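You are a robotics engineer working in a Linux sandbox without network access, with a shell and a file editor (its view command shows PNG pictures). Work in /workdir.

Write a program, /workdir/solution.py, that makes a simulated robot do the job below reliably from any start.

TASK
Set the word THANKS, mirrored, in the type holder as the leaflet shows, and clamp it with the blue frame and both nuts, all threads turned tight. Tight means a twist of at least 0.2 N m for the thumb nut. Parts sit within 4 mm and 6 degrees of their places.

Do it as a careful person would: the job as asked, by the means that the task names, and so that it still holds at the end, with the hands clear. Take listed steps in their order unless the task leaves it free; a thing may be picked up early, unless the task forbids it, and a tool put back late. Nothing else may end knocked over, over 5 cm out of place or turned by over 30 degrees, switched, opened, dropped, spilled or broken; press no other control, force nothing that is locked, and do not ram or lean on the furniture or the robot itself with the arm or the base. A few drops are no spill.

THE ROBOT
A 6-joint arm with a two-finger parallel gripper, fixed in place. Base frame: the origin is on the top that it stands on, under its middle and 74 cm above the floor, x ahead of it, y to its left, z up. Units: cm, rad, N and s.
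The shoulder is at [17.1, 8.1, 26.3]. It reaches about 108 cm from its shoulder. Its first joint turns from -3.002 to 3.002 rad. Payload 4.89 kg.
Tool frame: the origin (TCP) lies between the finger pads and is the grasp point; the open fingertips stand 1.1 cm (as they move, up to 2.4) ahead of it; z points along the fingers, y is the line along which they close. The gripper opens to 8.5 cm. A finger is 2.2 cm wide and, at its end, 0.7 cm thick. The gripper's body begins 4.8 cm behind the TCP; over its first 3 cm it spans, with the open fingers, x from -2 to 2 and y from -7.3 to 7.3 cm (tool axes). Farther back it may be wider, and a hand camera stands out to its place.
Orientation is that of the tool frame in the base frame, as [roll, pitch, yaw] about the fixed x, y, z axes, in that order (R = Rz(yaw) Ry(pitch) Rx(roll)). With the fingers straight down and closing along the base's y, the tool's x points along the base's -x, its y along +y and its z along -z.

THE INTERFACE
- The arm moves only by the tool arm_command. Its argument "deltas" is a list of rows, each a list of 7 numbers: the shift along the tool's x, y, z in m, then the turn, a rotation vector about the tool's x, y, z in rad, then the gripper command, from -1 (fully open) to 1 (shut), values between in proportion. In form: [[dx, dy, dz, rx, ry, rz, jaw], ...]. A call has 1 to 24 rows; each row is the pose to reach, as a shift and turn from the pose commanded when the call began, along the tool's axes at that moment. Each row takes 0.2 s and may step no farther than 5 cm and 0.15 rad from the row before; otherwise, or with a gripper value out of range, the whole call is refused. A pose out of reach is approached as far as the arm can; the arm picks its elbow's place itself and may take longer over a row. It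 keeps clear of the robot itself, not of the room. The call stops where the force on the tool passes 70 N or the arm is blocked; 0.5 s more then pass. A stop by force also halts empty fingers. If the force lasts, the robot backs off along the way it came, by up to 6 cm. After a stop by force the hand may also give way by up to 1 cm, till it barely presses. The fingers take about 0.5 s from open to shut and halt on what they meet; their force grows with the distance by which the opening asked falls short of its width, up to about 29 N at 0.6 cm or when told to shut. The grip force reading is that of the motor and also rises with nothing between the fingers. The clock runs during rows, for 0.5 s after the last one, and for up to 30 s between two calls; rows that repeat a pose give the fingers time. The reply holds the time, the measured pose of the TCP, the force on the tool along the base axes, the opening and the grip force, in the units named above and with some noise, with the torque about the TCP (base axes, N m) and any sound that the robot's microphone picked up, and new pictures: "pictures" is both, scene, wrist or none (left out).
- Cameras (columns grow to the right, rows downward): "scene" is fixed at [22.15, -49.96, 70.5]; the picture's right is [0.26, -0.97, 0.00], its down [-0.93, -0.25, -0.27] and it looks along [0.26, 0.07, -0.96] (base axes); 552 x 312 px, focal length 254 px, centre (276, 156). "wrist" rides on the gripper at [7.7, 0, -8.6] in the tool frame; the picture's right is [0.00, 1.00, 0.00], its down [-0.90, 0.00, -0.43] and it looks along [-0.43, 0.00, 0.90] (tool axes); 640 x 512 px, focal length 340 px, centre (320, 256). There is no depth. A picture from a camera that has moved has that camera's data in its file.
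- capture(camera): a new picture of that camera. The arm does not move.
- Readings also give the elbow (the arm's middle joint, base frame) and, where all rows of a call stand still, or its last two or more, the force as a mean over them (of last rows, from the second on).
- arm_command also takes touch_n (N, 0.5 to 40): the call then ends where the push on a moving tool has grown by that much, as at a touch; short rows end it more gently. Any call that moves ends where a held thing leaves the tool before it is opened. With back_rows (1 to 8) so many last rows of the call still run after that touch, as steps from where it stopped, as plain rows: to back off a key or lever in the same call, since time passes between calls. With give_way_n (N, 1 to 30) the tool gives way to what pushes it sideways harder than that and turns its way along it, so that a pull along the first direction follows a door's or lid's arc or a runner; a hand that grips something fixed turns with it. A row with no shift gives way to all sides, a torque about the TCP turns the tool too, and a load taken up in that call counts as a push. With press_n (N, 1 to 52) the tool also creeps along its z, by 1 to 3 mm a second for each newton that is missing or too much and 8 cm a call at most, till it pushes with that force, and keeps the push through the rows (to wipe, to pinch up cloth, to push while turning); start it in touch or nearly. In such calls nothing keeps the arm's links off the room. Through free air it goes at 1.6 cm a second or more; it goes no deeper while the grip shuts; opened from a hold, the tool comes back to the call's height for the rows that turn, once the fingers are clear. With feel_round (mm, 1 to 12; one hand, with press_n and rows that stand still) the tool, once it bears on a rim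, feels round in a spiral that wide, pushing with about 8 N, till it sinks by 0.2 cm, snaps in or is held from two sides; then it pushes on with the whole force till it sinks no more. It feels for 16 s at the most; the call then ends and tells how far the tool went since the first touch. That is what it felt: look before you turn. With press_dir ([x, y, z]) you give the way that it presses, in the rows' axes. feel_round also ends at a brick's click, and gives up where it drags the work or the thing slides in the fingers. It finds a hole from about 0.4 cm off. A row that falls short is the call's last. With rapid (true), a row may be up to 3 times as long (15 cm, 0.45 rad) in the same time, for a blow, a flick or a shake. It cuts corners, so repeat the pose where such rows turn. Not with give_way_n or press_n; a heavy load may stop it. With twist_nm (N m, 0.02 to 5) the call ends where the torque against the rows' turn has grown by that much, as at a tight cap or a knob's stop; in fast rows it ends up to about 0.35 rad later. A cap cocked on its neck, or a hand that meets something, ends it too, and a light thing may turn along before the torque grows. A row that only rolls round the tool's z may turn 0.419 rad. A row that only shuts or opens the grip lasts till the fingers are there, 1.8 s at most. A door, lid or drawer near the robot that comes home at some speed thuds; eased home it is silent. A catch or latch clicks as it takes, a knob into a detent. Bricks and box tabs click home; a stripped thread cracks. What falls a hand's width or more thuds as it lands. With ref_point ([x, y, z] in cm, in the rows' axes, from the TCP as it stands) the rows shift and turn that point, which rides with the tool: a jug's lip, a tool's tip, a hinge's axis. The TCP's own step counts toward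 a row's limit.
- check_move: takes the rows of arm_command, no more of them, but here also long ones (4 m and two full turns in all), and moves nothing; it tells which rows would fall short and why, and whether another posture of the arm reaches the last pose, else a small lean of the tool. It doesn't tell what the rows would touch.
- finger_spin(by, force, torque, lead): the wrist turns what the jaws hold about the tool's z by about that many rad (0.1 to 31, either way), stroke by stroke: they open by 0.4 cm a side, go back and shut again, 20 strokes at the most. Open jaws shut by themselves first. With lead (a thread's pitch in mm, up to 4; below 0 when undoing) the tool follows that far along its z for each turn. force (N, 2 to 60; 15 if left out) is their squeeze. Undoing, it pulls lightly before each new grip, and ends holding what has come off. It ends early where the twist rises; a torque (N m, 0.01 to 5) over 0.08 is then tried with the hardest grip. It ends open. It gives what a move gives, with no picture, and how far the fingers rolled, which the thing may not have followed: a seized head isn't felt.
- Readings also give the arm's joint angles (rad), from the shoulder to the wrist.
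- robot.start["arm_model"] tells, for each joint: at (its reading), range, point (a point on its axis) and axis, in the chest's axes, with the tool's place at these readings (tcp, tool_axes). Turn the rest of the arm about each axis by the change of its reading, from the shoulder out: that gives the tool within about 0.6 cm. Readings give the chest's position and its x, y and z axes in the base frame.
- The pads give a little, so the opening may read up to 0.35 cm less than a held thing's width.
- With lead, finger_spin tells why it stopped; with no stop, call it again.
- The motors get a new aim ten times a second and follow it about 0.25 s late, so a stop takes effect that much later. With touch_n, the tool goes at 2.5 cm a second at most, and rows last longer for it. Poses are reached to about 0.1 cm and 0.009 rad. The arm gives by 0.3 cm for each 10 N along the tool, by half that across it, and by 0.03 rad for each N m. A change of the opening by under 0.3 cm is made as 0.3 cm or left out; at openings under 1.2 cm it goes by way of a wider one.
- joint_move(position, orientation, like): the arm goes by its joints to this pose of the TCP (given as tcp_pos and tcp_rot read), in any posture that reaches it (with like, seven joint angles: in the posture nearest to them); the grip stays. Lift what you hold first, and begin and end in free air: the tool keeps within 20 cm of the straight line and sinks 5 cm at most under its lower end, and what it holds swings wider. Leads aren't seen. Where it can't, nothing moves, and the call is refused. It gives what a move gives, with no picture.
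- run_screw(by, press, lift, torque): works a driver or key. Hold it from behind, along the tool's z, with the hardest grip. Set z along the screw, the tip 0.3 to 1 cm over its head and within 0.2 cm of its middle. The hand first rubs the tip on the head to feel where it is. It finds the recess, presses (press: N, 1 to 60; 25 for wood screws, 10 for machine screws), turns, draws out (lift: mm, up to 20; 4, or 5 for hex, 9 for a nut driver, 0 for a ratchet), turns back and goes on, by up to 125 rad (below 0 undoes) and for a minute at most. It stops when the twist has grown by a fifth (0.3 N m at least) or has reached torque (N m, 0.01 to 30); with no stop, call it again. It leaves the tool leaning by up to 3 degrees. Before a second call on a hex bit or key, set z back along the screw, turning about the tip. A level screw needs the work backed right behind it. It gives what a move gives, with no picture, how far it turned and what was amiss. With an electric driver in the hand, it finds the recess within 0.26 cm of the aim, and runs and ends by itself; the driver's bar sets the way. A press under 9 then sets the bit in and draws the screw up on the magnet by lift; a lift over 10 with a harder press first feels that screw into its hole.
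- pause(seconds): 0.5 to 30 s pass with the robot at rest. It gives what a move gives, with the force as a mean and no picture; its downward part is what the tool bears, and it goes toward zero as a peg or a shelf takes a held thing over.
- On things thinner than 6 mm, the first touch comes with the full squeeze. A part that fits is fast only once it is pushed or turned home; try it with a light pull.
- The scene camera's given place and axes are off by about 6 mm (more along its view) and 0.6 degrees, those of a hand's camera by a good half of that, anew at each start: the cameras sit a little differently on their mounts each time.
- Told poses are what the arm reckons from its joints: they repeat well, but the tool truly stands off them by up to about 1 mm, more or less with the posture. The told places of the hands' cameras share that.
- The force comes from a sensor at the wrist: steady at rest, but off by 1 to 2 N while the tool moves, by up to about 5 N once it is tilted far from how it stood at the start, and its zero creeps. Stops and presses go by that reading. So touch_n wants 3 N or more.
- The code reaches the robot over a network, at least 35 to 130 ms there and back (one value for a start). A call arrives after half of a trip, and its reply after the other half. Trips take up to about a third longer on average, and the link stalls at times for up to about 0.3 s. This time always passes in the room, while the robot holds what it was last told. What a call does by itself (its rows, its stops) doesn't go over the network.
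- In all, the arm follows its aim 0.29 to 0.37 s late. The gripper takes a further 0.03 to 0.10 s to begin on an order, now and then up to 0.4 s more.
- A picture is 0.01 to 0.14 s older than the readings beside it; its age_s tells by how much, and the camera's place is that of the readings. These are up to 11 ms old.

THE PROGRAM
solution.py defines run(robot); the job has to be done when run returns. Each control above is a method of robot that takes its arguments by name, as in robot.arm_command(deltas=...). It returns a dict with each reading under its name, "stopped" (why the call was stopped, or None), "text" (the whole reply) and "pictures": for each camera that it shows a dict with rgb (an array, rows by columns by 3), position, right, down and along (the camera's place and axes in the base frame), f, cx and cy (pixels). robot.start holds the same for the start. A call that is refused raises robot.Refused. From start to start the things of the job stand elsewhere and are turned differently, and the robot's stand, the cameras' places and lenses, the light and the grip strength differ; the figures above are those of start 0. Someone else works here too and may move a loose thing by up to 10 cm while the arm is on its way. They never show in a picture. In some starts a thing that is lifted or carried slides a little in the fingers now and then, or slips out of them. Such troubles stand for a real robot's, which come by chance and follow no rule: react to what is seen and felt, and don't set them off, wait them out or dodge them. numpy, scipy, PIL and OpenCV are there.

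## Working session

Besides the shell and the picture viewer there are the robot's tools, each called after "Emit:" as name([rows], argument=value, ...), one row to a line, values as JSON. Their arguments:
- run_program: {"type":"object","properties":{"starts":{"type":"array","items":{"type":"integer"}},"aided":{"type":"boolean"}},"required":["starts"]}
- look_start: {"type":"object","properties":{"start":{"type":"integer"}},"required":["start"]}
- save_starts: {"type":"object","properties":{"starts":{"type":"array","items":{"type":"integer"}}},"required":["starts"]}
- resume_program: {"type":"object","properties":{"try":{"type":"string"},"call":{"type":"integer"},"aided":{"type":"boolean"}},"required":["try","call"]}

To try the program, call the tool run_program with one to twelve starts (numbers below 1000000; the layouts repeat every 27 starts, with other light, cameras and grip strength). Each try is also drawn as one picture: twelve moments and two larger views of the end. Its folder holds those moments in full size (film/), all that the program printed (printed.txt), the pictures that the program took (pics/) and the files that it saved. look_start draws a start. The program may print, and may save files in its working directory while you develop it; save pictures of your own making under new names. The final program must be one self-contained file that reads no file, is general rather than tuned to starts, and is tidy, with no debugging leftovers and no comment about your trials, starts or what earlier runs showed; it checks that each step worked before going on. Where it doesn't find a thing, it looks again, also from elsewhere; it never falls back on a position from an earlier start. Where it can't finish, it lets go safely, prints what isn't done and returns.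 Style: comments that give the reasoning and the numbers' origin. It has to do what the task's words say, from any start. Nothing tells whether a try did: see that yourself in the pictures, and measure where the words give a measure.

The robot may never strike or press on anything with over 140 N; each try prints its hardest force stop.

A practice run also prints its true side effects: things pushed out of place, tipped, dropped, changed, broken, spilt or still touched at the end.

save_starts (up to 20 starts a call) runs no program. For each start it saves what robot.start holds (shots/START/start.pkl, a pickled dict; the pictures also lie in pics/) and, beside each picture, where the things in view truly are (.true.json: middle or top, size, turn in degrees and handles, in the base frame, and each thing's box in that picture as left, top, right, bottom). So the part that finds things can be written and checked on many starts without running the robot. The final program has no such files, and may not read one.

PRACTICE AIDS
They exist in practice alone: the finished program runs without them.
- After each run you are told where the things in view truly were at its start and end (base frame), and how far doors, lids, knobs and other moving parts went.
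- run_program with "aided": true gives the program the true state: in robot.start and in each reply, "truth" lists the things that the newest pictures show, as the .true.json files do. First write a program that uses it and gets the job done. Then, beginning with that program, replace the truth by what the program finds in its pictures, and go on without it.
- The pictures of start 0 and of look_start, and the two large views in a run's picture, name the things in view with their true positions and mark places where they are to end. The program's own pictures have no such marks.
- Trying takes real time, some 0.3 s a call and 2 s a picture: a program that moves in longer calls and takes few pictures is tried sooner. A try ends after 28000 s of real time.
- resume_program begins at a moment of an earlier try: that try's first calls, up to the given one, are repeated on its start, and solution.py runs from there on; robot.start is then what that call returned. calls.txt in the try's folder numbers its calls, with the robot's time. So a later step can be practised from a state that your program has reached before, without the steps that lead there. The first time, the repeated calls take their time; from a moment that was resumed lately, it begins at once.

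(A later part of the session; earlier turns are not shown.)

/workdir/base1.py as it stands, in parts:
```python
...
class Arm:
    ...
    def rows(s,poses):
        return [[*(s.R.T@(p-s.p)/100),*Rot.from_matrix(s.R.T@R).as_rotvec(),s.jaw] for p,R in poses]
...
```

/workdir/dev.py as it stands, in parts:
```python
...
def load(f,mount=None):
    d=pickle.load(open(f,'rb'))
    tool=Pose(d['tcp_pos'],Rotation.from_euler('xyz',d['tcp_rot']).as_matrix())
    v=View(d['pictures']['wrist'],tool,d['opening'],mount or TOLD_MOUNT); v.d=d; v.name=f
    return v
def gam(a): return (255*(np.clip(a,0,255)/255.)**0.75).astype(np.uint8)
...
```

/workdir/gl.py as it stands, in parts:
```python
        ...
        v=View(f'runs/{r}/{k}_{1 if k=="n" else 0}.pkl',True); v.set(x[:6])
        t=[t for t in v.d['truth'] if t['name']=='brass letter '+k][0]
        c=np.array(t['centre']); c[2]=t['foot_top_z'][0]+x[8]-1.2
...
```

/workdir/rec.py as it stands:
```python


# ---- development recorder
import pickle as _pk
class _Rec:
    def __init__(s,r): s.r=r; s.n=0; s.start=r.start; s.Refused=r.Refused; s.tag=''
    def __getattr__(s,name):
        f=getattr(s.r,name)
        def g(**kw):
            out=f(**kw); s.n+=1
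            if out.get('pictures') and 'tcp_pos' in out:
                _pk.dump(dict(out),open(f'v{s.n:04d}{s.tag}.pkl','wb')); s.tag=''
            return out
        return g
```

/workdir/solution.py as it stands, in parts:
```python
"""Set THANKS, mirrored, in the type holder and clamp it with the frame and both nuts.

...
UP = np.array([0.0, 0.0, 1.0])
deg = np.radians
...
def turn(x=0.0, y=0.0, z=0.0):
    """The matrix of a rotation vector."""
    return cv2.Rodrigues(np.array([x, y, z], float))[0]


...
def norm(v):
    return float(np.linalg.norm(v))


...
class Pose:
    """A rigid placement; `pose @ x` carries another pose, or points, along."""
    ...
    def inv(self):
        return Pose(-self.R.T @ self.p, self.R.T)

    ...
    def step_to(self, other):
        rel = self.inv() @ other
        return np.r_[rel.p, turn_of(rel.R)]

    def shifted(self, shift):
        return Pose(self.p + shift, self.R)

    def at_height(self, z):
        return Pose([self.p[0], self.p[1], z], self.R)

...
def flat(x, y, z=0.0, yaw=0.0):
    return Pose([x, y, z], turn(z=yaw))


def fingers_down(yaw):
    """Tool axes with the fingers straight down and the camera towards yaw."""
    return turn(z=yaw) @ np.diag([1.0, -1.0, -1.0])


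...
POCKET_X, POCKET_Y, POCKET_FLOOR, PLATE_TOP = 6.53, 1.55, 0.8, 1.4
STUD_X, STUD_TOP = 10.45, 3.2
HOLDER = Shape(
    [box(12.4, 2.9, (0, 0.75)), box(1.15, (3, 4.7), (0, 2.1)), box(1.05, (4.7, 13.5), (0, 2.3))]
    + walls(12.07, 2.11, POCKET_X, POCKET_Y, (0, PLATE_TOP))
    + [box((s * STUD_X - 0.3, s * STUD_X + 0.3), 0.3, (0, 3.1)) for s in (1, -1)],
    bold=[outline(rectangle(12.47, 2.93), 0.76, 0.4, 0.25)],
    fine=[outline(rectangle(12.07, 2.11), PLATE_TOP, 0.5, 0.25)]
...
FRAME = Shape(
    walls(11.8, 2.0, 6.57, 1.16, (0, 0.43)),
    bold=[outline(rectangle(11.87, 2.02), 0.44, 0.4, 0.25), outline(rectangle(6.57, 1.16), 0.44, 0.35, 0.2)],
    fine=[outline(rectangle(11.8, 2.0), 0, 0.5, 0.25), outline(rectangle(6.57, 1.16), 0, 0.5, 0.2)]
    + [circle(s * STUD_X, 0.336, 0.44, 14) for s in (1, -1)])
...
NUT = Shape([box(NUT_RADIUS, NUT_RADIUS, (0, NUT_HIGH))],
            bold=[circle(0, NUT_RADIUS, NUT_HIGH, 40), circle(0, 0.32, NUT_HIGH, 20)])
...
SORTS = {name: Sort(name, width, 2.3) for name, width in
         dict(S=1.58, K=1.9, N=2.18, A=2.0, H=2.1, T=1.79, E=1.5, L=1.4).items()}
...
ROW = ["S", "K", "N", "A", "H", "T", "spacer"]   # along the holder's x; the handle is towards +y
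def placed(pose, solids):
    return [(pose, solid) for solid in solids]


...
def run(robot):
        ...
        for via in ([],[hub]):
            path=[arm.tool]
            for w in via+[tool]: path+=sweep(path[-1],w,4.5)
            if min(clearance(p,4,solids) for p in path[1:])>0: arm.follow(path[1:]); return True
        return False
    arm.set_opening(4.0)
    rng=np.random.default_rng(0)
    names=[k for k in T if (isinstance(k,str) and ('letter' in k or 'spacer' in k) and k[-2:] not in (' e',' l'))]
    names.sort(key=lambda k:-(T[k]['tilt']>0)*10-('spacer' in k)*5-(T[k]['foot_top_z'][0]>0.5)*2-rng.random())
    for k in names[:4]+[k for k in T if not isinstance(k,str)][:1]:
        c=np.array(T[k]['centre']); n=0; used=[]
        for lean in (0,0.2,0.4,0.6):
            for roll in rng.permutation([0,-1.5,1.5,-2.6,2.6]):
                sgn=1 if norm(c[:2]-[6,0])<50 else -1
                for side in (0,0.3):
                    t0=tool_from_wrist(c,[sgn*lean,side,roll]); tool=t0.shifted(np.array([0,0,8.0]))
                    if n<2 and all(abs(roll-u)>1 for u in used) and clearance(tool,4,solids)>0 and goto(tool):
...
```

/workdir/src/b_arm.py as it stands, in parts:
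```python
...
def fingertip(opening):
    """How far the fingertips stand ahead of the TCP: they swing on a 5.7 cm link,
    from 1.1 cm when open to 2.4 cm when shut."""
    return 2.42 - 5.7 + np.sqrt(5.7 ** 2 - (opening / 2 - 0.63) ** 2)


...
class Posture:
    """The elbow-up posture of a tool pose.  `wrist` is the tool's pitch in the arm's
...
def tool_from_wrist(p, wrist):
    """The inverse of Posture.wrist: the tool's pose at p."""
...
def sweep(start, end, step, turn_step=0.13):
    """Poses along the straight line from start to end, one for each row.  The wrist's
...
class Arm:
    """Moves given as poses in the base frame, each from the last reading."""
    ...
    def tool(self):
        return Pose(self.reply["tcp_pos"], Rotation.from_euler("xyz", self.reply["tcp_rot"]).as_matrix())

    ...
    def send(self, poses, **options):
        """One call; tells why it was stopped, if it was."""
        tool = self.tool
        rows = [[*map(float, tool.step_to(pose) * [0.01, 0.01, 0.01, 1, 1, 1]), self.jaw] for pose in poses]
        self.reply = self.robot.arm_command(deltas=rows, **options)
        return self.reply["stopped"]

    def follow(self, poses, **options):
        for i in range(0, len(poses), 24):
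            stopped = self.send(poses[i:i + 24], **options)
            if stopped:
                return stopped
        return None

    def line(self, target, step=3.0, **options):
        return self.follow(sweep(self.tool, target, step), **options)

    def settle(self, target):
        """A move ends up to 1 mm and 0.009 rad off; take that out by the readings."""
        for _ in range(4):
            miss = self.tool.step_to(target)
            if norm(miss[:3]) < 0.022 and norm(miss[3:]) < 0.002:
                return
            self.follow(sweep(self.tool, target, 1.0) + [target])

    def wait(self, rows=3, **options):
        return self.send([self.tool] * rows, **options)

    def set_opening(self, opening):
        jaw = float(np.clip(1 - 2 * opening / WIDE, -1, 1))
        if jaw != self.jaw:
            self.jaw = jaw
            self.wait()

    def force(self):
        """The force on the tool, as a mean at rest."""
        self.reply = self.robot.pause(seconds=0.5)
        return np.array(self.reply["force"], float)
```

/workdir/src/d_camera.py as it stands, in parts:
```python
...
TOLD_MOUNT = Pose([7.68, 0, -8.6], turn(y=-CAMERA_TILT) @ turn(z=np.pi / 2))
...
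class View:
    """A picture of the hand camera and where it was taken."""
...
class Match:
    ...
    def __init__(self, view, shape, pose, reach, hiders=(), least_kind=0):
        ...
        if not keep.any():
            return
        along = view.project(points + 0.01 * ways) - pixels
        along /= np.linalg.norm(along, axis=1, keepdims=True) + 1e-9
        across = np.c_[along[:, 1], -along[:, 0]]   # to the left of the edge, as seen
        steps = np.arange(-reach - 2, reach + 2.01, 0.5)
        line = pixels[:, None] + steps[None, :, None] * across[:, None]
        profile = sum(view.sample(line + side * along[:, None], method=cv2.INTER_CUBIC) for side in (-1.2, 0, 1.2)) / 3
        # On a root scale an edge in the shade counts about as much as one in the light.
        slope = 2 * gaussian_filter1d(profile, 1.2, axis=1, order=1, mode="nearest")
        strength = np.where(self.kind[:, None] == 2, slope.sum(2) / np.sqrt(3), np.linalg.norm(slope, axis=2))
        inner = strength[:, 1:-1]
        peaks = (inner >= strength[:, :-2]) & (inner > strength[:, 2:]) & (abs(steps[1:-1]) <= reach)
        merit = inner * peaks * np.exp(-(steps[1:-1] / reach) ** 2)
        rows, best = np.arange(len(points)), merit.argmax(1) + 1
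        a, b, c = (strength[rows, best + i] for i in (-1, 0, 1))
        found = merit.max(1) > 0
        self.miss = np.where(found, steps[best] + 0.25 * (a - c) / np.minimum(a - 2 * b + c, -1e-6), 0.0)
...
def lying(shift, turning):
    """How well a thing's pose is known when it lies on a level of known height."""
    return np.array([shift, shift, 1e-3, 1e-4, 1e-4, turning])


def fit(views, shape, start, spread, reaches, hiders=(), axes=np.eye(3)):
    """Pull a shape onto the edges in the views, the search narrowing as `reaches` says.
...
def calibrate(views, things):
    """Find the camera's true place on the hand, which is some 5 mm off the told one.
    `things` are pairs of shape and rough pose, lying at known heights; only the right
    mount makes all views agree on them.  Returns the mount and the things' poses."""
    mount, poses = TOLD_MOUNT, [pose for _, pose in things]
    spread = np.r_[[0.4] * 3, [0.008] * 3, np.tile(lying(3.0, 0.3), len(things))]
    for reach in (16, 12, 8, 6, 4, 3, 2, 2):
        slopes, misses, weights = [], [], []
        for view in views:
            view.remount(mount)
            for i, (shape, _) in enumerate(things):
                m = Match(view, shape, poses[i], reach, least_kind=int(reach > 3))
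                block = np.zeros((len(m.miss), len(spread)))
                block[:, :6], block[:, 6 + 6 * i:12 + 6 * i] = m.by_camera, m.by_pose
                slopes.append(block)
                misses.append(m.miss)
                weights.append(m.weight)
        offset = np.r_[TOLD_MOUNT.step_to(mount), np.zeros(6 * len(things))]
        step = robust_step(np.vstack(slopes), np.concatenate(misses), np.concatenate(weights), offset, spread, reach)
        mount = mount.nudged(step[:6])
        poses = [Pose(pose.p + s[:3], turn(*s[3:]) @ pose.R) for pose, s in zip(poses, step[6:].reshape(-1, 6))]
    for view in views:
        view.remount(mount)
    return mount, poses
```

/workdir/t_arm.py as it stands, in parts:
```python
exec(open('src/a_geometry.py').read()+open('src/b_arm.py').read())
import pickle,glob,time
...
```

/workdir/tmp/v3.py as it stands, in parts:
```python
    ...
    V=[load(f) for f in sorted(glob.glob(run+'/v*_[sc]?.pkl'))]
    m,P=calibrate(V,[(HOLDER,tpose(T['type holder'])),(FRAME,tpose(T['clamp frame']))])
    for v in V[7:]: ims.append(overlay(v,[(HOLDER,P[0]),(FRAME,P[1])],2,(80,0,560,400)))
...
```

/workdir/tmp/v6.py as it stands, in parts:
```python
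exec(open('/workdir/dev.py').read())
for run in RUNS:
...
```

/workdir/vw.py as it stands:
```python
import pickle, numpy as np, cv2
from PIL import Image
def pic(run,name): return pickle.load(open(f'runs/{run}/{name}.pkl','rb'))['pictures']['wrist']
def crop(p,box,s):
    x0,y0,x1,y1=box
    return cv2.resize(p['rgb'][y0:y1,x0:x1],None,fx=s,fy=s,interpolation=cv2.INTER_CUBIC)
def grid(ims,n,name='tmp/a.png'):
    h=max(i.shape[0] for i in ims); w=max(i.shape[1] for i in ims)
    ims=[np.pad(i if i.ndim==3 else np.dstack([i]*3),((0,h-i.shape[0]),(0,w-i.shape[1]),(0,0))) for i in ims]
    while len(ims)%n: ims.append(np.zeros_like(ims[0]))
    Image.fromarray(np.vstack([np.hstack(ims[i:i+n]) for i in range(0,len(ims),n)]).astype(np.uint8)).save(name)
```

View /workdir/runs/008_start5/film.png

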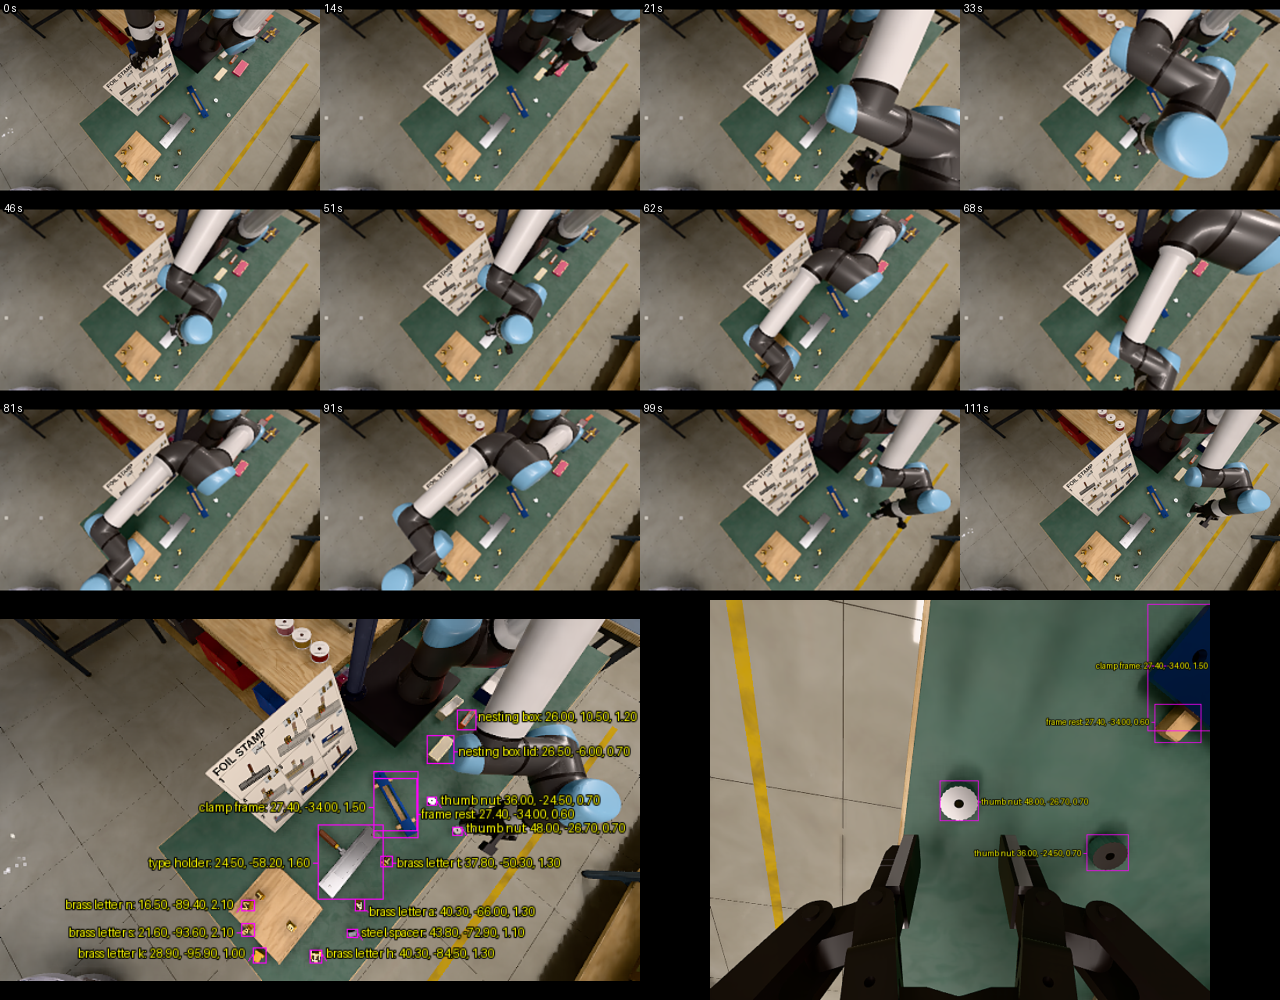

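```bash
cd /workdir && python - <<'E'
s=open('src/b_arm.py').read()
old=s[s.index("    def follow(self"):s.index("    def line(self")]
new='''    def follow(self, poses, **options):
        """Any number of rows.  Each call starts from where the last one really ended."""
        while poses:
            poses = sweep(self.tool, poses[0], 4.6, 0.135) + poses[1:]
            stopped = self.send(poses[:24], **options)
            if stopped:
                return stopped
            poses = poses[24:]
        return None

'''
s=s.replace(old,new)
open('src/b_arm.py','w').write(s)
s=open('src/d_camera.py').read()
s=s.replace("        # On a root scale an edge in the shade counts about as much as one in the light.\n","")
s=s.replace("for reach in (16, 12, 8, 6, 4, 3, 2, 2):","for reach in (24, 16, 12, 12, 8, 8, 6, 4, 3, 2, 2):")
open('src/d_camera.py','w').write(s)
E
cat > exp2.py <<'E'

def run(robot):
    robot=_Rec(robot); arm=Arm(robot); T={}; S={'mount':TOLD_MOUNT}
    def look(tag):
        robot.tag='_'+tag; arm.wait(2,pictures='wrist')
        for t in arm.reply['truth']: T[t['name'] if 'nut' not in t['name'] else ('nut',round(t['centre'][0]/3),round(t['centre'][1]/3))]=t
        return View(arm.reply['pictures']['wrist'],arm.tool,arm.opening,S['mount'])
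    def tpose(t):
        n=t['name']; p=flat(*t['centre'][:2],t['foot_top_z'][0],deg(t['yaw']))
        return p@Pose([0,-5.25,0]) if n=='type holder' else p
    def f6(s): return np.round(s*[1,1,1,57.3,57.3,57.3],2)
    arm.line(arm.tool.at_height(33)); V=[]
    for i,(x,y,z,yaw,lean) in enumerate([(22,-68,29,0,0),(44,-22,28,0.4,0),(44,-60,28,0,0)]):
        arm.line(Pose([x,y,z],fingers_down(yaw)@turn(y=-lean)),4.5); V.append(look(f's{i}'))
    hp=tpose(T['type holder'])
    for i,roll in enumerate((-2.3,-0.8,0.8,2.3)):
        arm.line(tool_from_wrist(hp.p+[0,0,14],[0,0,roll]),4.5); V.append(look(f'c{i}'))
    S['mount'],(hp,fp)=calibrate(V,[(HOLDER,hp),(FRAME,tpose(T['clamp frame']))])
    print('mount',f6(TOLD_MOUNT.step_to(S['mount'])))
    edge=-POCKET_X+0.05; done=[]
    for n,name in enumerate(ROW):
        sort=SORTS[name]; key='steel spacer' if name=='spacer' else 'brass letter '+name.lower()
        side=0 if n%2==0 else np.pi
        grip=Pose([0 if n==0 else 1.25-sort.half,0,0.85+fingertip(2.1)],fingers_down(side))
        p=tpose(T[key])
        if not Posture(p@grip).reachable or not Posture(hp@grip).reachable:
            grip=Pose(grip.p,fingers_down(side+np.pi))
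        arm.set_opening(4.0)
        for k in range(3):
            arm.line((p@grip).shifted(UP*5),4.5); v=look(name+'hover'); p0=tpose(T[key])
            moved=norm(p0.p-p.p)>0.5
            p,q=fit([v],sort,p0,lying(0.3,0.1),(6,4,3,2))
            if not moved: break
        arm.line((p@grip).shifted(UP*2),2); 
        print(name,'down',arm.line(p@grip,0.7,touch_n=8)); arm.settle(p@grip)
        arm.set_opening(0); at=arm.tool
        print('  opening',arm.opening,arm.reply['gripper_force'],arm.reply['force'],'t',arm.reply['t'])
        arm.line(at.shifted(UP*4.5),1.5)
        held=at.inv()@p
        x=edge+sort.half
        def measure(tag):
            nonlocal hp,held
            v=look(name+tag)
            lp,q=fit([v],sort,arm.tool@held,[0.3,0.1,0.1,0.02,0.1,0.02],(6,4,3,2),axes=arm.tool.R)
            hid=placed(lp,sort.solids)+[(hp@pp,b) for s_,pp in done for b in s_.solids]
            hp2,q2=fit([v],HOLDER,hp,lying(0.3,0.02),(6,4,3,2),hid)
            print('  ',tag,'held change',f6(held.step_to(arm.tool.inv()@lp)),round(q,2),'holder change',f6(hp.step_to(hp2))[[0,1,5]],round(q2,2),'letter in holder',f6(hp2.step_to(lp)))
            hp=hp2; held=arm.tool.inv()@lp
        def aim(x,z): 
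            t=hp@Pose([x,0,z])@held.inv()
            return Pose(t.p,fingers_down(t.yaw))
        arm.line(aim(x+0.8,4.5),3); arm.line(aim(x+0.8,1.8),1.5); arm.settle(aim(x+0.8,1.8)); measure('a')
        gap=0.12 if name=='spacer' else 0.3
        arm.settle(aim(x+gap,1.7)); measure('b')
        arm.settle(aim(x+gap,1.7))
        s=arm.line(aim(x+gap,0.5),0.1,touch_n=4)
        print('   insert',s,f6(hp.step_to(arm.tool@held)),arm.reply['force'],arm.reply['moment'],repr(arm.reply['text'][-200:]))
        arm.settle(aim(x+gap,0.85)); measure('c')
        arm.settle(aim(x+0.02,0.83)); print('   force',arm.force())
        arm.set_opening(3.2); arm.line(arm.tool.shifted(UP*3),1.5)
        v=look(name+'after')
        lp,q=fit([v],sort,hp@Pose([x,0,0.8]),lying(0.3,0.05),(6,4,3,2),[(hp@pp,b) for s_,pp in done for b in s_.solids])
        hid=placed(lp,sort.solids)+[(hp@pp,b) for s_,pp in done for b in s_.solids]
        hp,q2=fit([v],HOLDER,hp,lying(0.3,0.02),(6,4,3,2),hid)
        print('   after',f6(hp.step_to(lp)),q,q2,'wanted',x+0.02,'truth',f6(tpose(T['type holder']).step_to(tpose(T[key]))),T[key]['tilt'])
        done.append((sort,hp.inv()@lp)); edge=done[-1][1].p[0]+sort.half
        arm.line(arm.tool.shifted(UP*2),2)
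    _pk.dump(dict(mount=(S['mount'].p,S['mount'].R),hp=(hp.p,hp.R),fp=(fp.p,fp.R),T=T),open('state.pk','wb'))
E
cat src/*.py rec.py exp2.py > solution.py
```

```text
(no output)
```

Emit:
run_program(starts=[24], aided=true)

```text
start 24: the program ran to its end; ended at 420 s after 312 calls; force stops 1, the hardest at 76 N; side effects: none; picture: runs/009_start24/film.png
truly, at the start (base frame, cm): type holder middle [29.4, -48.9, 1.6], turned 108.0 degrees; brass letter k middle [42.5, -82.3, 2.1], turned 174.0 degrees; brass letter n middle [50.5, -64.5, 1.3], turned -147.0 degrees; brass letter a middle [43.2, -69.2, 2.1], turned 116.0 degrees; brass letter h middle [44.5, -60.1, 1.3], turned 25.0 degrees; brass letter t middle [47.0, -51.2, 1.3], turned 35.0 degrees; steel spacer middle [21.8, -73.6, 1.1], turned 3.0 degrees; clamp frame middle [33.1, -27.3, 1.5], turned 176.0 degrees; thumb nut middle [37.2, -17.2, 0.7], turned 53.0 degrees; thumb nut middle [41.8, -10.5, 0.7], turned -158.0 degrees; leaflet middle [2.3, -51.6, 13.3], turned 81.0 degrees; brass letter l middle [29.1, -75.5, 2.1], turned 90.0 degrees
truly, at the end (base frame, cm): type holder middle [29.4, -48.9, 1.6], turned 108.0 degrees; brass letter k middle [35.6, -51.1, 2.1], turned 108.0 degrees; brass letter n middle [34.9, -49.1, 2.1], turned 108.0 degrees; brass letter a middle [34.3, -47.1, 2.1], turned 108.0 degrees; brass letter h middle [33.7, -45.1, 2.1], turned 108.0 degrees; brass letter t middle [33.0, -43.2, 2.1], turned 109.0 degrees; steel spacer middle [32.5, -41.6, 2.4], turned 109.0 degrees; clamp frame middle [33.1, -27.3, 1.5], turned 176.0 degrees; thumb nut middle [37.2, -17.2, 0.7], turned 53.0 degrees; thumb nut middle [41.8, -10.5,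 0.7], turned -158.0 degrees; frame rest middle [33.1, -27.3, 0.6], turned 176.0 degrees; leaflet middle [2.3, -51.6, 13.3], turned 81.0 degrees; brass letter l middle [29.1, -75.5, 2.1], turned 90.0 degrees; type board middle [35.5, -75.5, 0.6], turned 90.0 degrees; brass letter e middle [41.9, -75.5, 2.1], turned 90.0 degrees
holder [ 2.55 -0.09  0.86 -1.75  0.31  0.02]
   force [ 0.2  0.1 -1.3]
   after [ 2.35 -0.03  0.8  -0.    0.   -0.24] 0.9156823013227696 0.853565929497365 wanted 2.297778456228215 truth [ 2.29 -0.01  0.8   0.    0.    0.  ] 0
T down None
  opening 2.21 29.7 [0.0, -0.3, 0.7] t 324.0
   a held change [-0.02 -0.08 -0.03  0.79 -0.01 -0.05] 0.98 holder change [ 0.01 -0.03 -0.02] 0.82 letter in holder [ 5.07 -0.05  1.79  0.68 -0.13 -0.09]
   b held change [-0.02  0.01 -0.05  0.27 -0.49  0.03] 0.91 holder change [-0.03  0.01  0.  ] 0.82 letter in holder [ 4.61 -0.    1.59  0.94 -0.56 -0.07]
   insert stopped in row 12: the force on the tool changed by as much as was asked; the commanded pose now lies on the row's line, as far along as the tool got [ 4.63  0.03  0.74  0.94 -0.5   0.05] [0.1, -0.1, 0.4] [-0.02, 0.01, 0.01] "[1.0, 0.0, 0.0], [0.0, 1.0, 0.0], [0.0, 0.0, 1.0]]\nstopped in row 12: the force on the tool changed by as much as was asked; the commanded pose now lies on the row's line, as far along as the tool got"
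   c held change [-0.01  0.01  0.02  0.16  0.41 -0.08] 0.96 holder change [0.   0.01 0.01] 0.83 letter in holder [ 4.59  0.09  0.88  1.1   0.19 -0.56]
   force [ 0.  -0.2 -0.6]
   after [ 4.39 -0.02  0.8   0.    0.    0.49] 0.9766726142777576 0.8402479043774013 wanted 4.3161710139358185 truth [4.31 0.06 0.8  0.   0.   1.  ] 0
spacer down None
  opening 2.21 30.2 [0.2, 0.1, 0.1] t 379.6
   a held change [ 0.12  0.01 -0.06  0.29 -5.31  0.51] 0.47 holder change [ 0.02 -0.01  0.03] 0.9 letter in holder [ 6.77  0.05  1.8  -0.05 -4.8   0.45]
   b held change [-0.13  0.05 -0.16 -0.01 -0.55  0.23] 0.45 holder change [-0.    0.01 -0.  ] 0.84 letter in holder [ 6.16  0.06  1.51 -0.07 -5.34  0.68]
   insert stopped in row 6: the force on the tool changed by as much as was asked; the commanded pose now lies on the row's line, as far along as the tool got [ 6.37 -0.06  1.26 -0.28 -5.4   0.29] [-0.1, -0.4, 0.6] [0.04, -0.01, 0.0] "[[1.0, 0.0, 0.0], [0.0, 1.0, 0.0], [0.0, 0.0, 1.0]]\nstopped in row 6: the force on the tool changed by as much as was asked; the commanded pose now lies on the row's line, as far along as the tool got"
   c held change [ 0.02 -0.01  0.04 -0.13 -5.64 -0.23] 0.62 holder change [-0.02 -0.   -0.03] 0.82 letter in holder [  6.25   0.03   1.07  -0.11 -11.38  -0.21]
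   force [-0.6  0.5  3.3]
   after [ 5.9  -0.03  0.8   0.    0.    0.6 ] 0.3824323996892745 0.8162209810250141 wanted 5.90989066860787 truth [5.98 0.05 1.2  0.   0.   1.  ] 19
```

```bash
cd /workdir; cut -c1-260 runs/009_start24/printed.txt; grep -n -i "force" runs/009_start24/calls.txt | head -20; head -5 runs/009_start24/calls.txt
```

```text
mount [-0.09 -0.25 -0.46  0.23  0.56 -0.17]
S down None
  opening 0.0 24.3 [0.1, 0.1, 0.5] t 52.4
   a held change [ 0.04 -0.18 -0.04  0.7  -2.43 -1.07] 0.11 holder change [0.05 0.02 0.07] 0.88 letter in holder [-6.12 -0.05  2.67 -0.77 -3.8   2.3 ]
   b held change [ 0.15 -0.08  0.01  0.13 -1.68 -0.06] 0.1 holder change [-0.03 -0.02  0.03] 0.87 letter in holder [-5.17  0.11  1.86 -0.47 -5.23  1.88]
   insert None [-4.85  0.28  0.87 -0.47 -5.23  1.88] [-0.1, -0.3, 0.5] [0.05, -0.01, 0.02] "e shoulder); short by 0.3 cm and 0.017 rad)\njoints allow a turn about the tool's z of: [0.0, -6.109]\nchest position: [0.02, -0.0, 26.28]\nchest axes: [[1.0, 0.0, 0.0]
   c held change [-0.16 -0.1   0.05 -0.69  3.49  0.12] 0.11 holder change [0.02 0.01 0.03] 0.86 letter in holder [-4.95  0.27  0.69 -1.22 -1.76  1.93]
   force [ 0.  -0.2 -0.4]
   after [-5.73  0.21  0.8  -0.   -0.   -0.15] 0.08181627043017661 0.86092351027355 wanted -5.670000000000001 truth [-41.34  -5.82   0.     0.     0.    32.  ] 0
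K down None
  opening 2.21 30.1 [0.0, -0.8, 0.4] t 107.4
   a held change [-0.03  0.01 -0.09  0.13 -0.04 -0.13] 0.97 holder change [-0.02  0.01 -0.09] 0.74 letter in holder [-3.19 -0.    1.73  0.19  0.02 -0.33]
   b held change [-0.02 -0.02 -0.04 -0.36 -0.18  0.09] 0.96 holder change [-0.04  0.    0.1 ] 0.78 letter in holder [-3.59  0.04  1.67 -0.45 -0.51  0.18]
   insert stopped in row 13: the force on the tool changed by as much as was asked; the commanded pose now lies on the row's line, as far along as the tool got [-3.76 -0.01  0.68  0.13 -0.33  0.06] [0.4, -0.2, 0.8] [0.01, 0.01, 0.01] "[1.0, 0.0, 0.0], [0.0, 1.
   c held change [ 0.01 -0.02  0.02 -0.44  0.17  0.18] 0.95 holder change [ 0.    0.01 -0.04] 0.8 letter in holder [-3.69 -0.07  0.87 -0.42 -0.28  0.27]
   force [-0.3 -0.5 -1. ]
   after [-3.94 -0.03  0.8  -0.   -0.    0.26] 0.9535733021841863 0.8103886027300188 wanted -3.970847712393938 truth [-3.91  0.    0.8   0.    0.    0.  ] 0
N down None
  opening 2.21 29.9 [-0.3, 0.5, 0.0] t 162.6
   a held change [-0.    0.02 -0.04 -0.29 -0.31 -0.34] 0.96 holder change [ 0.01 -0.   -0.05] 0.83 letter in holder [-1.07  0.02  1.77 -0.59 -0.42 -0.36]
   b held change [-0.    0.01  0.    0.14  0.05 -0.04] 0.82 holder change [-0.04 -0.01 -0.02] 0.81 letter in holder [-1.51 -0.04  1.71 -0.15  0.03  0.08]
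   insert stopped in row 11: the force on the tool changed by as much as was asked; the commanded pose now lies on the row's line, as far along as the tool got [-1.6   0.03  0.8  -0.45 -0.37 -0.38] [0.0, -0.5, 0.2] [0.04, 0.02, 0.01] "[1.0, 0.0, 0.0], [0.0, 1.
   c held change [-0.03 -0.02 -0.03 -0.45  0.08  0.12] 0.96 holder change [ 0.02  0.   -0.05] 0.68 letter in holder [-1.61 -0.07  0.8  -1.13  0.05  0.08]
   force [ 1.1  0.  -1.2]
   after [-1.8   0.03  0.8   0.    0.   -0.22] 0.9419739531784046 0.8304517629606433 wanted -1.8787600699529483 truth [-1.79  0.05  0.8   0.    0.    0.  ] 0
A down None
  opening 2.21 29.2 [-0.2, -0.2, 0.3] t 215.9
   a held change [-0.02 -0.02  0.05  0.13  1.06 -0.34] 0.96 holder change [-0.04 -0.    0.02] 0.82 letter in holder [ 1.16 -0.04  1.88  0.48  0.72 -0.69]
   b held change [-0.02 -0.   -0.05 -0.02 -0.51 -0.07] 0.92 holder change [0.02 0.02 0.  ] 0.72 letter in holder [ 0.51 -0.02  1.63  0.17  0.72 -0.36]
   insert stopped in row 12: the force on the tool changed by as much as was asked; the commanded pose now lies on the row's line, as far along as the tool got [0.54 0.03 0.8  0.17 0.67 0.15] [0.3, -0.7, 0.6] [0.11, 0.02, 0.01] "[1.0, 0.0, 0.0], [0.0, 1.0, 0.0
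   c held change [-0.01 -0.03  0.   -0.67  0.35  0.08] 0.94 holder change [-0.02 -0.01  0.02] 0.75 letter in holder [ 0.54 -0.02  0.85 -0.5   1.02  0.22]
   force [-0.3  0.1 -1.1]
   after [0.23 0.01 0.8  0.   0.   0.46] 0.9365541815054922 0.7748709800333349 wanted 0.312512722594797 truth [0.2  0.03 0.8  0.   0.   1.  ] 0
H down None
  opening 2.21 30.5 [-0.1, -0.3, 0.5] t 269.8
   a held change [-0.04  0.   -0.07 -0.46 -0.14  0.05] 0.95 holder change [-0.01  0.01 -0.  ] 0.9 letter in holder [ 3.03 -0.02  1.81 -0.87  0.2   0.  ]
   b held change [-0.01 -0.01 -0.03 -0.19 -0.32  0.1 ] 0.91 holder change [-0.01 -0.02  0.01] 0.82 letter in holder [ 2.63 -0.02  1.63 -0.59 -0.34  0.09]
   insert stopped in row 12: the force on the tool changed by as much as was asked; the commanded pose now lies on the row's line, as far along as the tool got [ 2.58 -0.07  0.72 -0.76  0.06 -0.08] [-0.1, -0.8, 0.5] [0.13, -0.02, 0.01] "[1.0, 0.0, 0.0], [0.0, 
   c held change [-0.01 -0.02  0.   -0.4   0.31  0.05] 0.94 holder change [-0.    0.02  0.06] 0.8 letter in holder [ 2.55 -0.09  0.86 -1.75  0.31  0.02]
   force [ 0.2  0.1 -1.3]
   after [ 2.35 -0.03  0.8  -0.    0.   -0.24] 0.9156823013227696 0.853565929497365 wanted 2.297778456228215 truth [ 2.29 -0.01  0.8   0.    0.    0.  ] 0
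T down None
  opening 2.21 29.7 [0.0, -0.3, 0.7] t 324.0
   a held change [-0.02 -0.08 -0.03  0.79 -0.01 -0.05] 0.98 holder change [ 0.01 -0.03 -0.02] 0.82 letter in holder [ 5.07 -0.05  1.79  0.68 -0.13 -0.09]
   b held change [-0.02  0.01 -0.05  0.27 -0.49  0.03] 0.91 holder change [-0.03  0.01  0.  ] 0.82 letter in holder [ 4.61 -0.    1.59  0.94 -0.56 -0.07]
   insert stopped in row 12: the force on the tool changed by as much as was asked; the commanded pose now lies on the row's line, as far along as the tool got [ 4.63  0.03  0.74  0.94 -0.5   0.05] [0.1, -0.1, 0.4] [-0.02, 0.01, 0.01] "[1.0, 0.0, 0.0], [0.0, 1
   c held change [-0.01  0.01  0.02  0.16  0.41 -0.08] 0.96 holder change [0.   0.01 0.01] 0.83 letter in holder [ 4.59  0.09  0.88  1.1   0.19 -0.56]
   force [ 0.  -0.2 -0.6]
   after [ 4.39 -0.02  0.8   0.    0.    0.49] 0.9766726142777576 0.8402479043774013 wanted 4.3161710139358185 truth [4.31 0.06 0.8  0.   0.   1.  ] 0
spacer down None
  opening 2.21 30.2 [0.2, 0.1, 0.1] t 379.6
   a held change [ 0.12  0.01 -0.06  0.29 -5.31  0.51] 0.47 holder change [ 0.02 -0.01  0.03] 0.9 letter in holder [ 6.77  0.05  1.8  -0.05 -4.8   0.45]
   b held change [-0.13  0.05 -0.16 -0.01 -0.55  0.23] 0.45 holder change [-0.    0.01 -0.  ] 0.84 letter in holder [ 6.16  0.06  1.51 -0.07 -5.34  0.68]
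   insert stopped in row 6: the force on the tool changed by as much as was asked; the commanded pose now lies on the row's line, as far along as the tool got [ 6.37 -0.06  1.26 -0.28 -5.4   0.29] [-0.1, -0.4, 0.6] [0.04, -0.01, 0.0] "[[1.0, 0.0, 0.0], [0.0, 1
   c held change [ 0.02 -0.01  0.04 -0.13 -5.64 -0.23] 0.62 holder change [-0.02 -0.   -0.03] 0.82 letter in holder [  6.25   0.03   1.07  -0.11 -11.38  -0.21]
   force [-0.6  0.5  3.3]
   after [ 5.9  -0.03  0.8   0.    0.    0.6 ] 0.3824323996892745 0.8162209810250141 wanted 5.90989066860787 truth [5.98 0.05 1.2  0.   0.   1.  ] 19
1 1.1 s arm_command
2 6.6 s arm_command
3 7.5 s arm_command
4 8.6 s arm_command
5 11.9 s arm_command
```

```bash
cd /workdir && cat > tmp/v7.py <<'E'
exec(open('/workdir/dev.py').read())
run=sys.argv[1]
fs=[f for pat in sys.argv[2:] for f in sorted(glob.glob(run+'/v*'+pat+'*.pkl'))]
ims=[]
for f in fs:
    im=gam(load(f).image).copy(); cv2.putText(im,os.path.basename(f)[:-4],(4,20),0,0.7,(255,0,0),2); ims.append(im)
grid(ims[:9],3)
E
python tmp/v7.py runs/009_start24 _Sb _Kb _Tb _Tc _Tafter spacera spacerb spacerc
```

```text
(no output)
```

View /workdir/tmp/a.png

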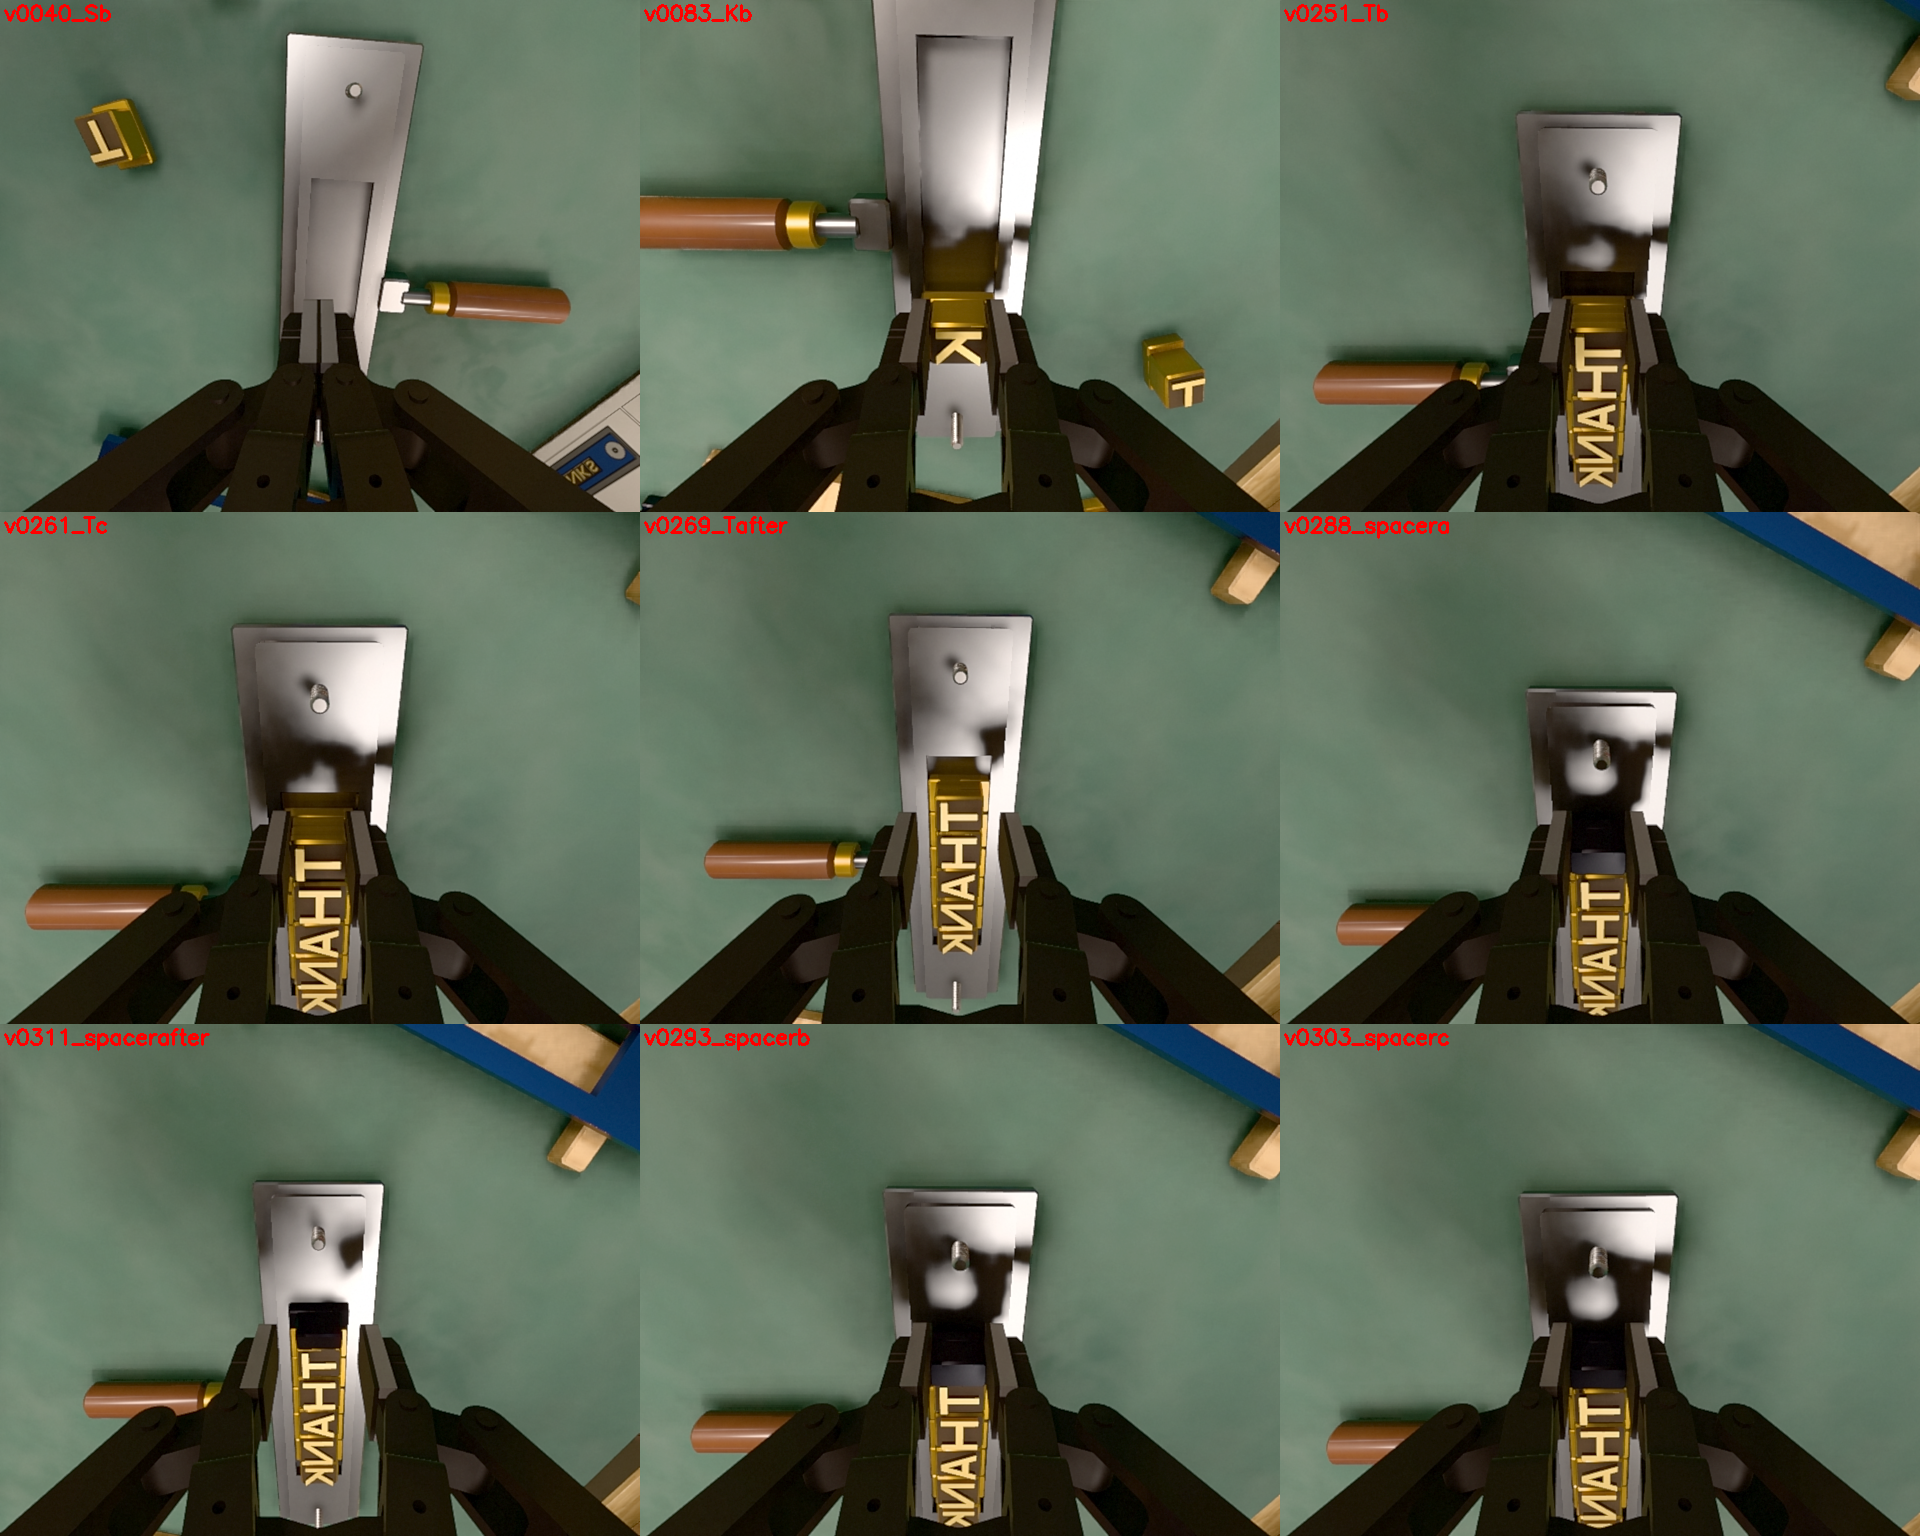

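```bash
cd /workdir && cat > exphead.py <<'E'

def run(robot):
    robot=_Rec(robot); arm=Arm(robot); T={}; S={'mount':TOLD_MOUNT}
    def look(tag):
        robot.tag='_'+tag; arm.wait(2,pictures='wrist')
        for t in arm.reply['truth']: T[t['name'] if 'nut' not in t['name'] else ('nut',round(t['centre'][0]/3),round(t['centre'][1]/3))]=t
        return View(arm.reply['pictures']['wrist'],arm.tool,arm.opening,S['mount'])
    def tpose(t):
        n=t['name']; p=flat(*t['centre'][:2],t['foot_top_z'][0],deg(t['yaw']))
        return p@Pose([0,-5.25,0]) if n=='type holder' else p
    def f6(s): return np.round(s*[1,1,1,57.3,57.3,57.3],2)
    def txt(): 
        t=arm.reply['text']; return [l for l in t.split('\n') if not l.startswith(('chest','joint ang','elbow','tcp_'))]
E
cat > exp3.py <<'E'
    arm.line(arm.tool.at_height(33)); V=[]
    for i,(x,y,z,yaw,lean) in enumerate([(22,-68,29,0,0),(44,-22,28,0.4,0),(44,-60,28,0,0)]):
        arm.line(Pose([x,y,z],fingers_down(yaw)@turn(y=-lean)),4.5); V.append(look(f's{i}'))
    hp=tpose(T['type holder'])
    for i,roll in enumerate((-2.3,-0.8,0.8,2.3)):
        arm.line(tool_from_wrist(hp.p+[0,0,14],[0,0,roll]),4.5); V.append(look(f'c{i}'))
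    S['mount'],(hp,fp)=calibrate(V,[(HOLDER,hp),(FRAME,tpose(T['clamp frame']))])
    nuts=[tpose(t) for k,t in T.items() if not isinstance(k,str)]
    grip=Pose([2.4,0,0.05+fingertip(4.0)],fingers_down(0))
    arm.set_opening(6.0)
    arm.line((fp@grip).shifted(UP*6),4.5); v=look('fhover')
    fp,q=fit([v],FRAME,fp,lying(0.3,0.02),(6,4,3,2))
    print('down',arm.line(fp@grip,1.0)); arm.settle(fp@grip); arm.set_opening(0); print(txt())
    held=arm.tool.inv()@fp
    f0=arm.force()
    arm.line(arm.tool.shifted(UP*4),1.0); print('lifted',arm.force()-f0,txt())
    def aim(z): return hp@Pose([0,0,z])@held.inv()
    def measure(tag):
        nonlocal hp,held
        v=look('f'+tag)
        lp,q=fit([v],FRAME,arm.tool@held,[0.3,0.1,0.1,0.02,0.05,0.02],(6,4,3,2),axes=arm.tool.R)
        hp2,q2=fit([v],HOLDER,hp,lying(0.3,0.02),(6,4,3,2),placed(lp,FRAME.solids))
        print('  ',tag,'held change',f6(held.step_to(arm.tool.inv()@lp)),round(q,2),'holder change',f6(hp.step_to(hp2))[[0,1,5]],round(q2,2),'frame in holder',f6(hp2.step_to(lp)))
        hp=hp2; held=arm.tool.inv()@lp
    arm.line(aim(5.2),3); arm.settle(aim(3.7)); measure('a'); arm.settle(aim(3.6)); measure('b'); arm.settle(aim(3.6))
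    s=arm.line(aim(1.2),0.15,touch_n=5); print('insert',s,f6(hp.step_to(arm.tool@held)),txt()); measure('c')
    arm.set_opening(5.0); arm.line(arm.tool.shifted(UP*5),1.5); v=look('fafter'); print(T['clamp frame'],T['type holder'])
    n=nuts[0]; grip=Pose([0,0,0.2+fingertip(2.6)],fingers_down(hp.yaw))
    arm.set_opening(4.4)
    arm.line((n@grip).shifted(UP*6),4.5); v=look('nhover'); n,q=fit([v],NUT,n,lying(0.3,1e-4),(6,4,3,2)); n=Pose(n.p); print(q)
    arm.line(n@grip,1.0); arm.settle(n@grip); arm.set_opening(0); print(txt()); held=arm.tool.inv()@n
    arm.line(arm.tool.shifted(UP*4.5),1.5)
    stud=hp@[STUD_X,0,0]
    def aim(z): return Pose(stud+UP*z)@held.inv()
    arm.line(aim(4.5),3); arm.settle(aim(3.6)); v=look('na')
    lp,q=fit([v],NUT,arm.tool@held,[0.3,0.1,0.1,0.02,0.05,1e-4],(6,4,3,2),axes=arm.tool.R)
    hp2,q2=fit([v],HOLDER,hp,lying(0.3,0.02),(6,4,3,2),placed(lp,NUT.solids)+placed(hp@Pose([0,0,1.4]),FRAME.solids))
    print('held change',f6(held.step_to(arm.tool.inv()@lp)),q,f6(hp.step_to(hp2)),q2)
    hp=hp2; held=arm.tool.inv()@lp; stud=hp@[STUD_X,0,0]
    arm.settle(aim(3.5))
    s=arm.line(aim(2.0),0.1,touch_n=4); print('touch',s,(arm.tool@held).p-stud,txt()); look('nb')
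    print('call',robot.n)
    _pk.dump(dict(mount=(S['mount'].p,S['mount'].R),hp=(hp.p,hp.R),held=(held.p,held.R),T=T),open('state.pk','wb'))
    for i in range(4):
        arm.reply=robot.finger_spin(by=31.0,torque=0.3,lead=1.0); print('spin',arm.tool.p,txt())
        look('nspin%d'%i); print([t for t in arm.reply['truth'] if 'nut' in t['name'] or 'holder' in t['name']])
        if arm.reply['stopped']: break
E
cat src/*.py rec.py exphead.py exp3.py > solution.py
```

```text
(no output)
```

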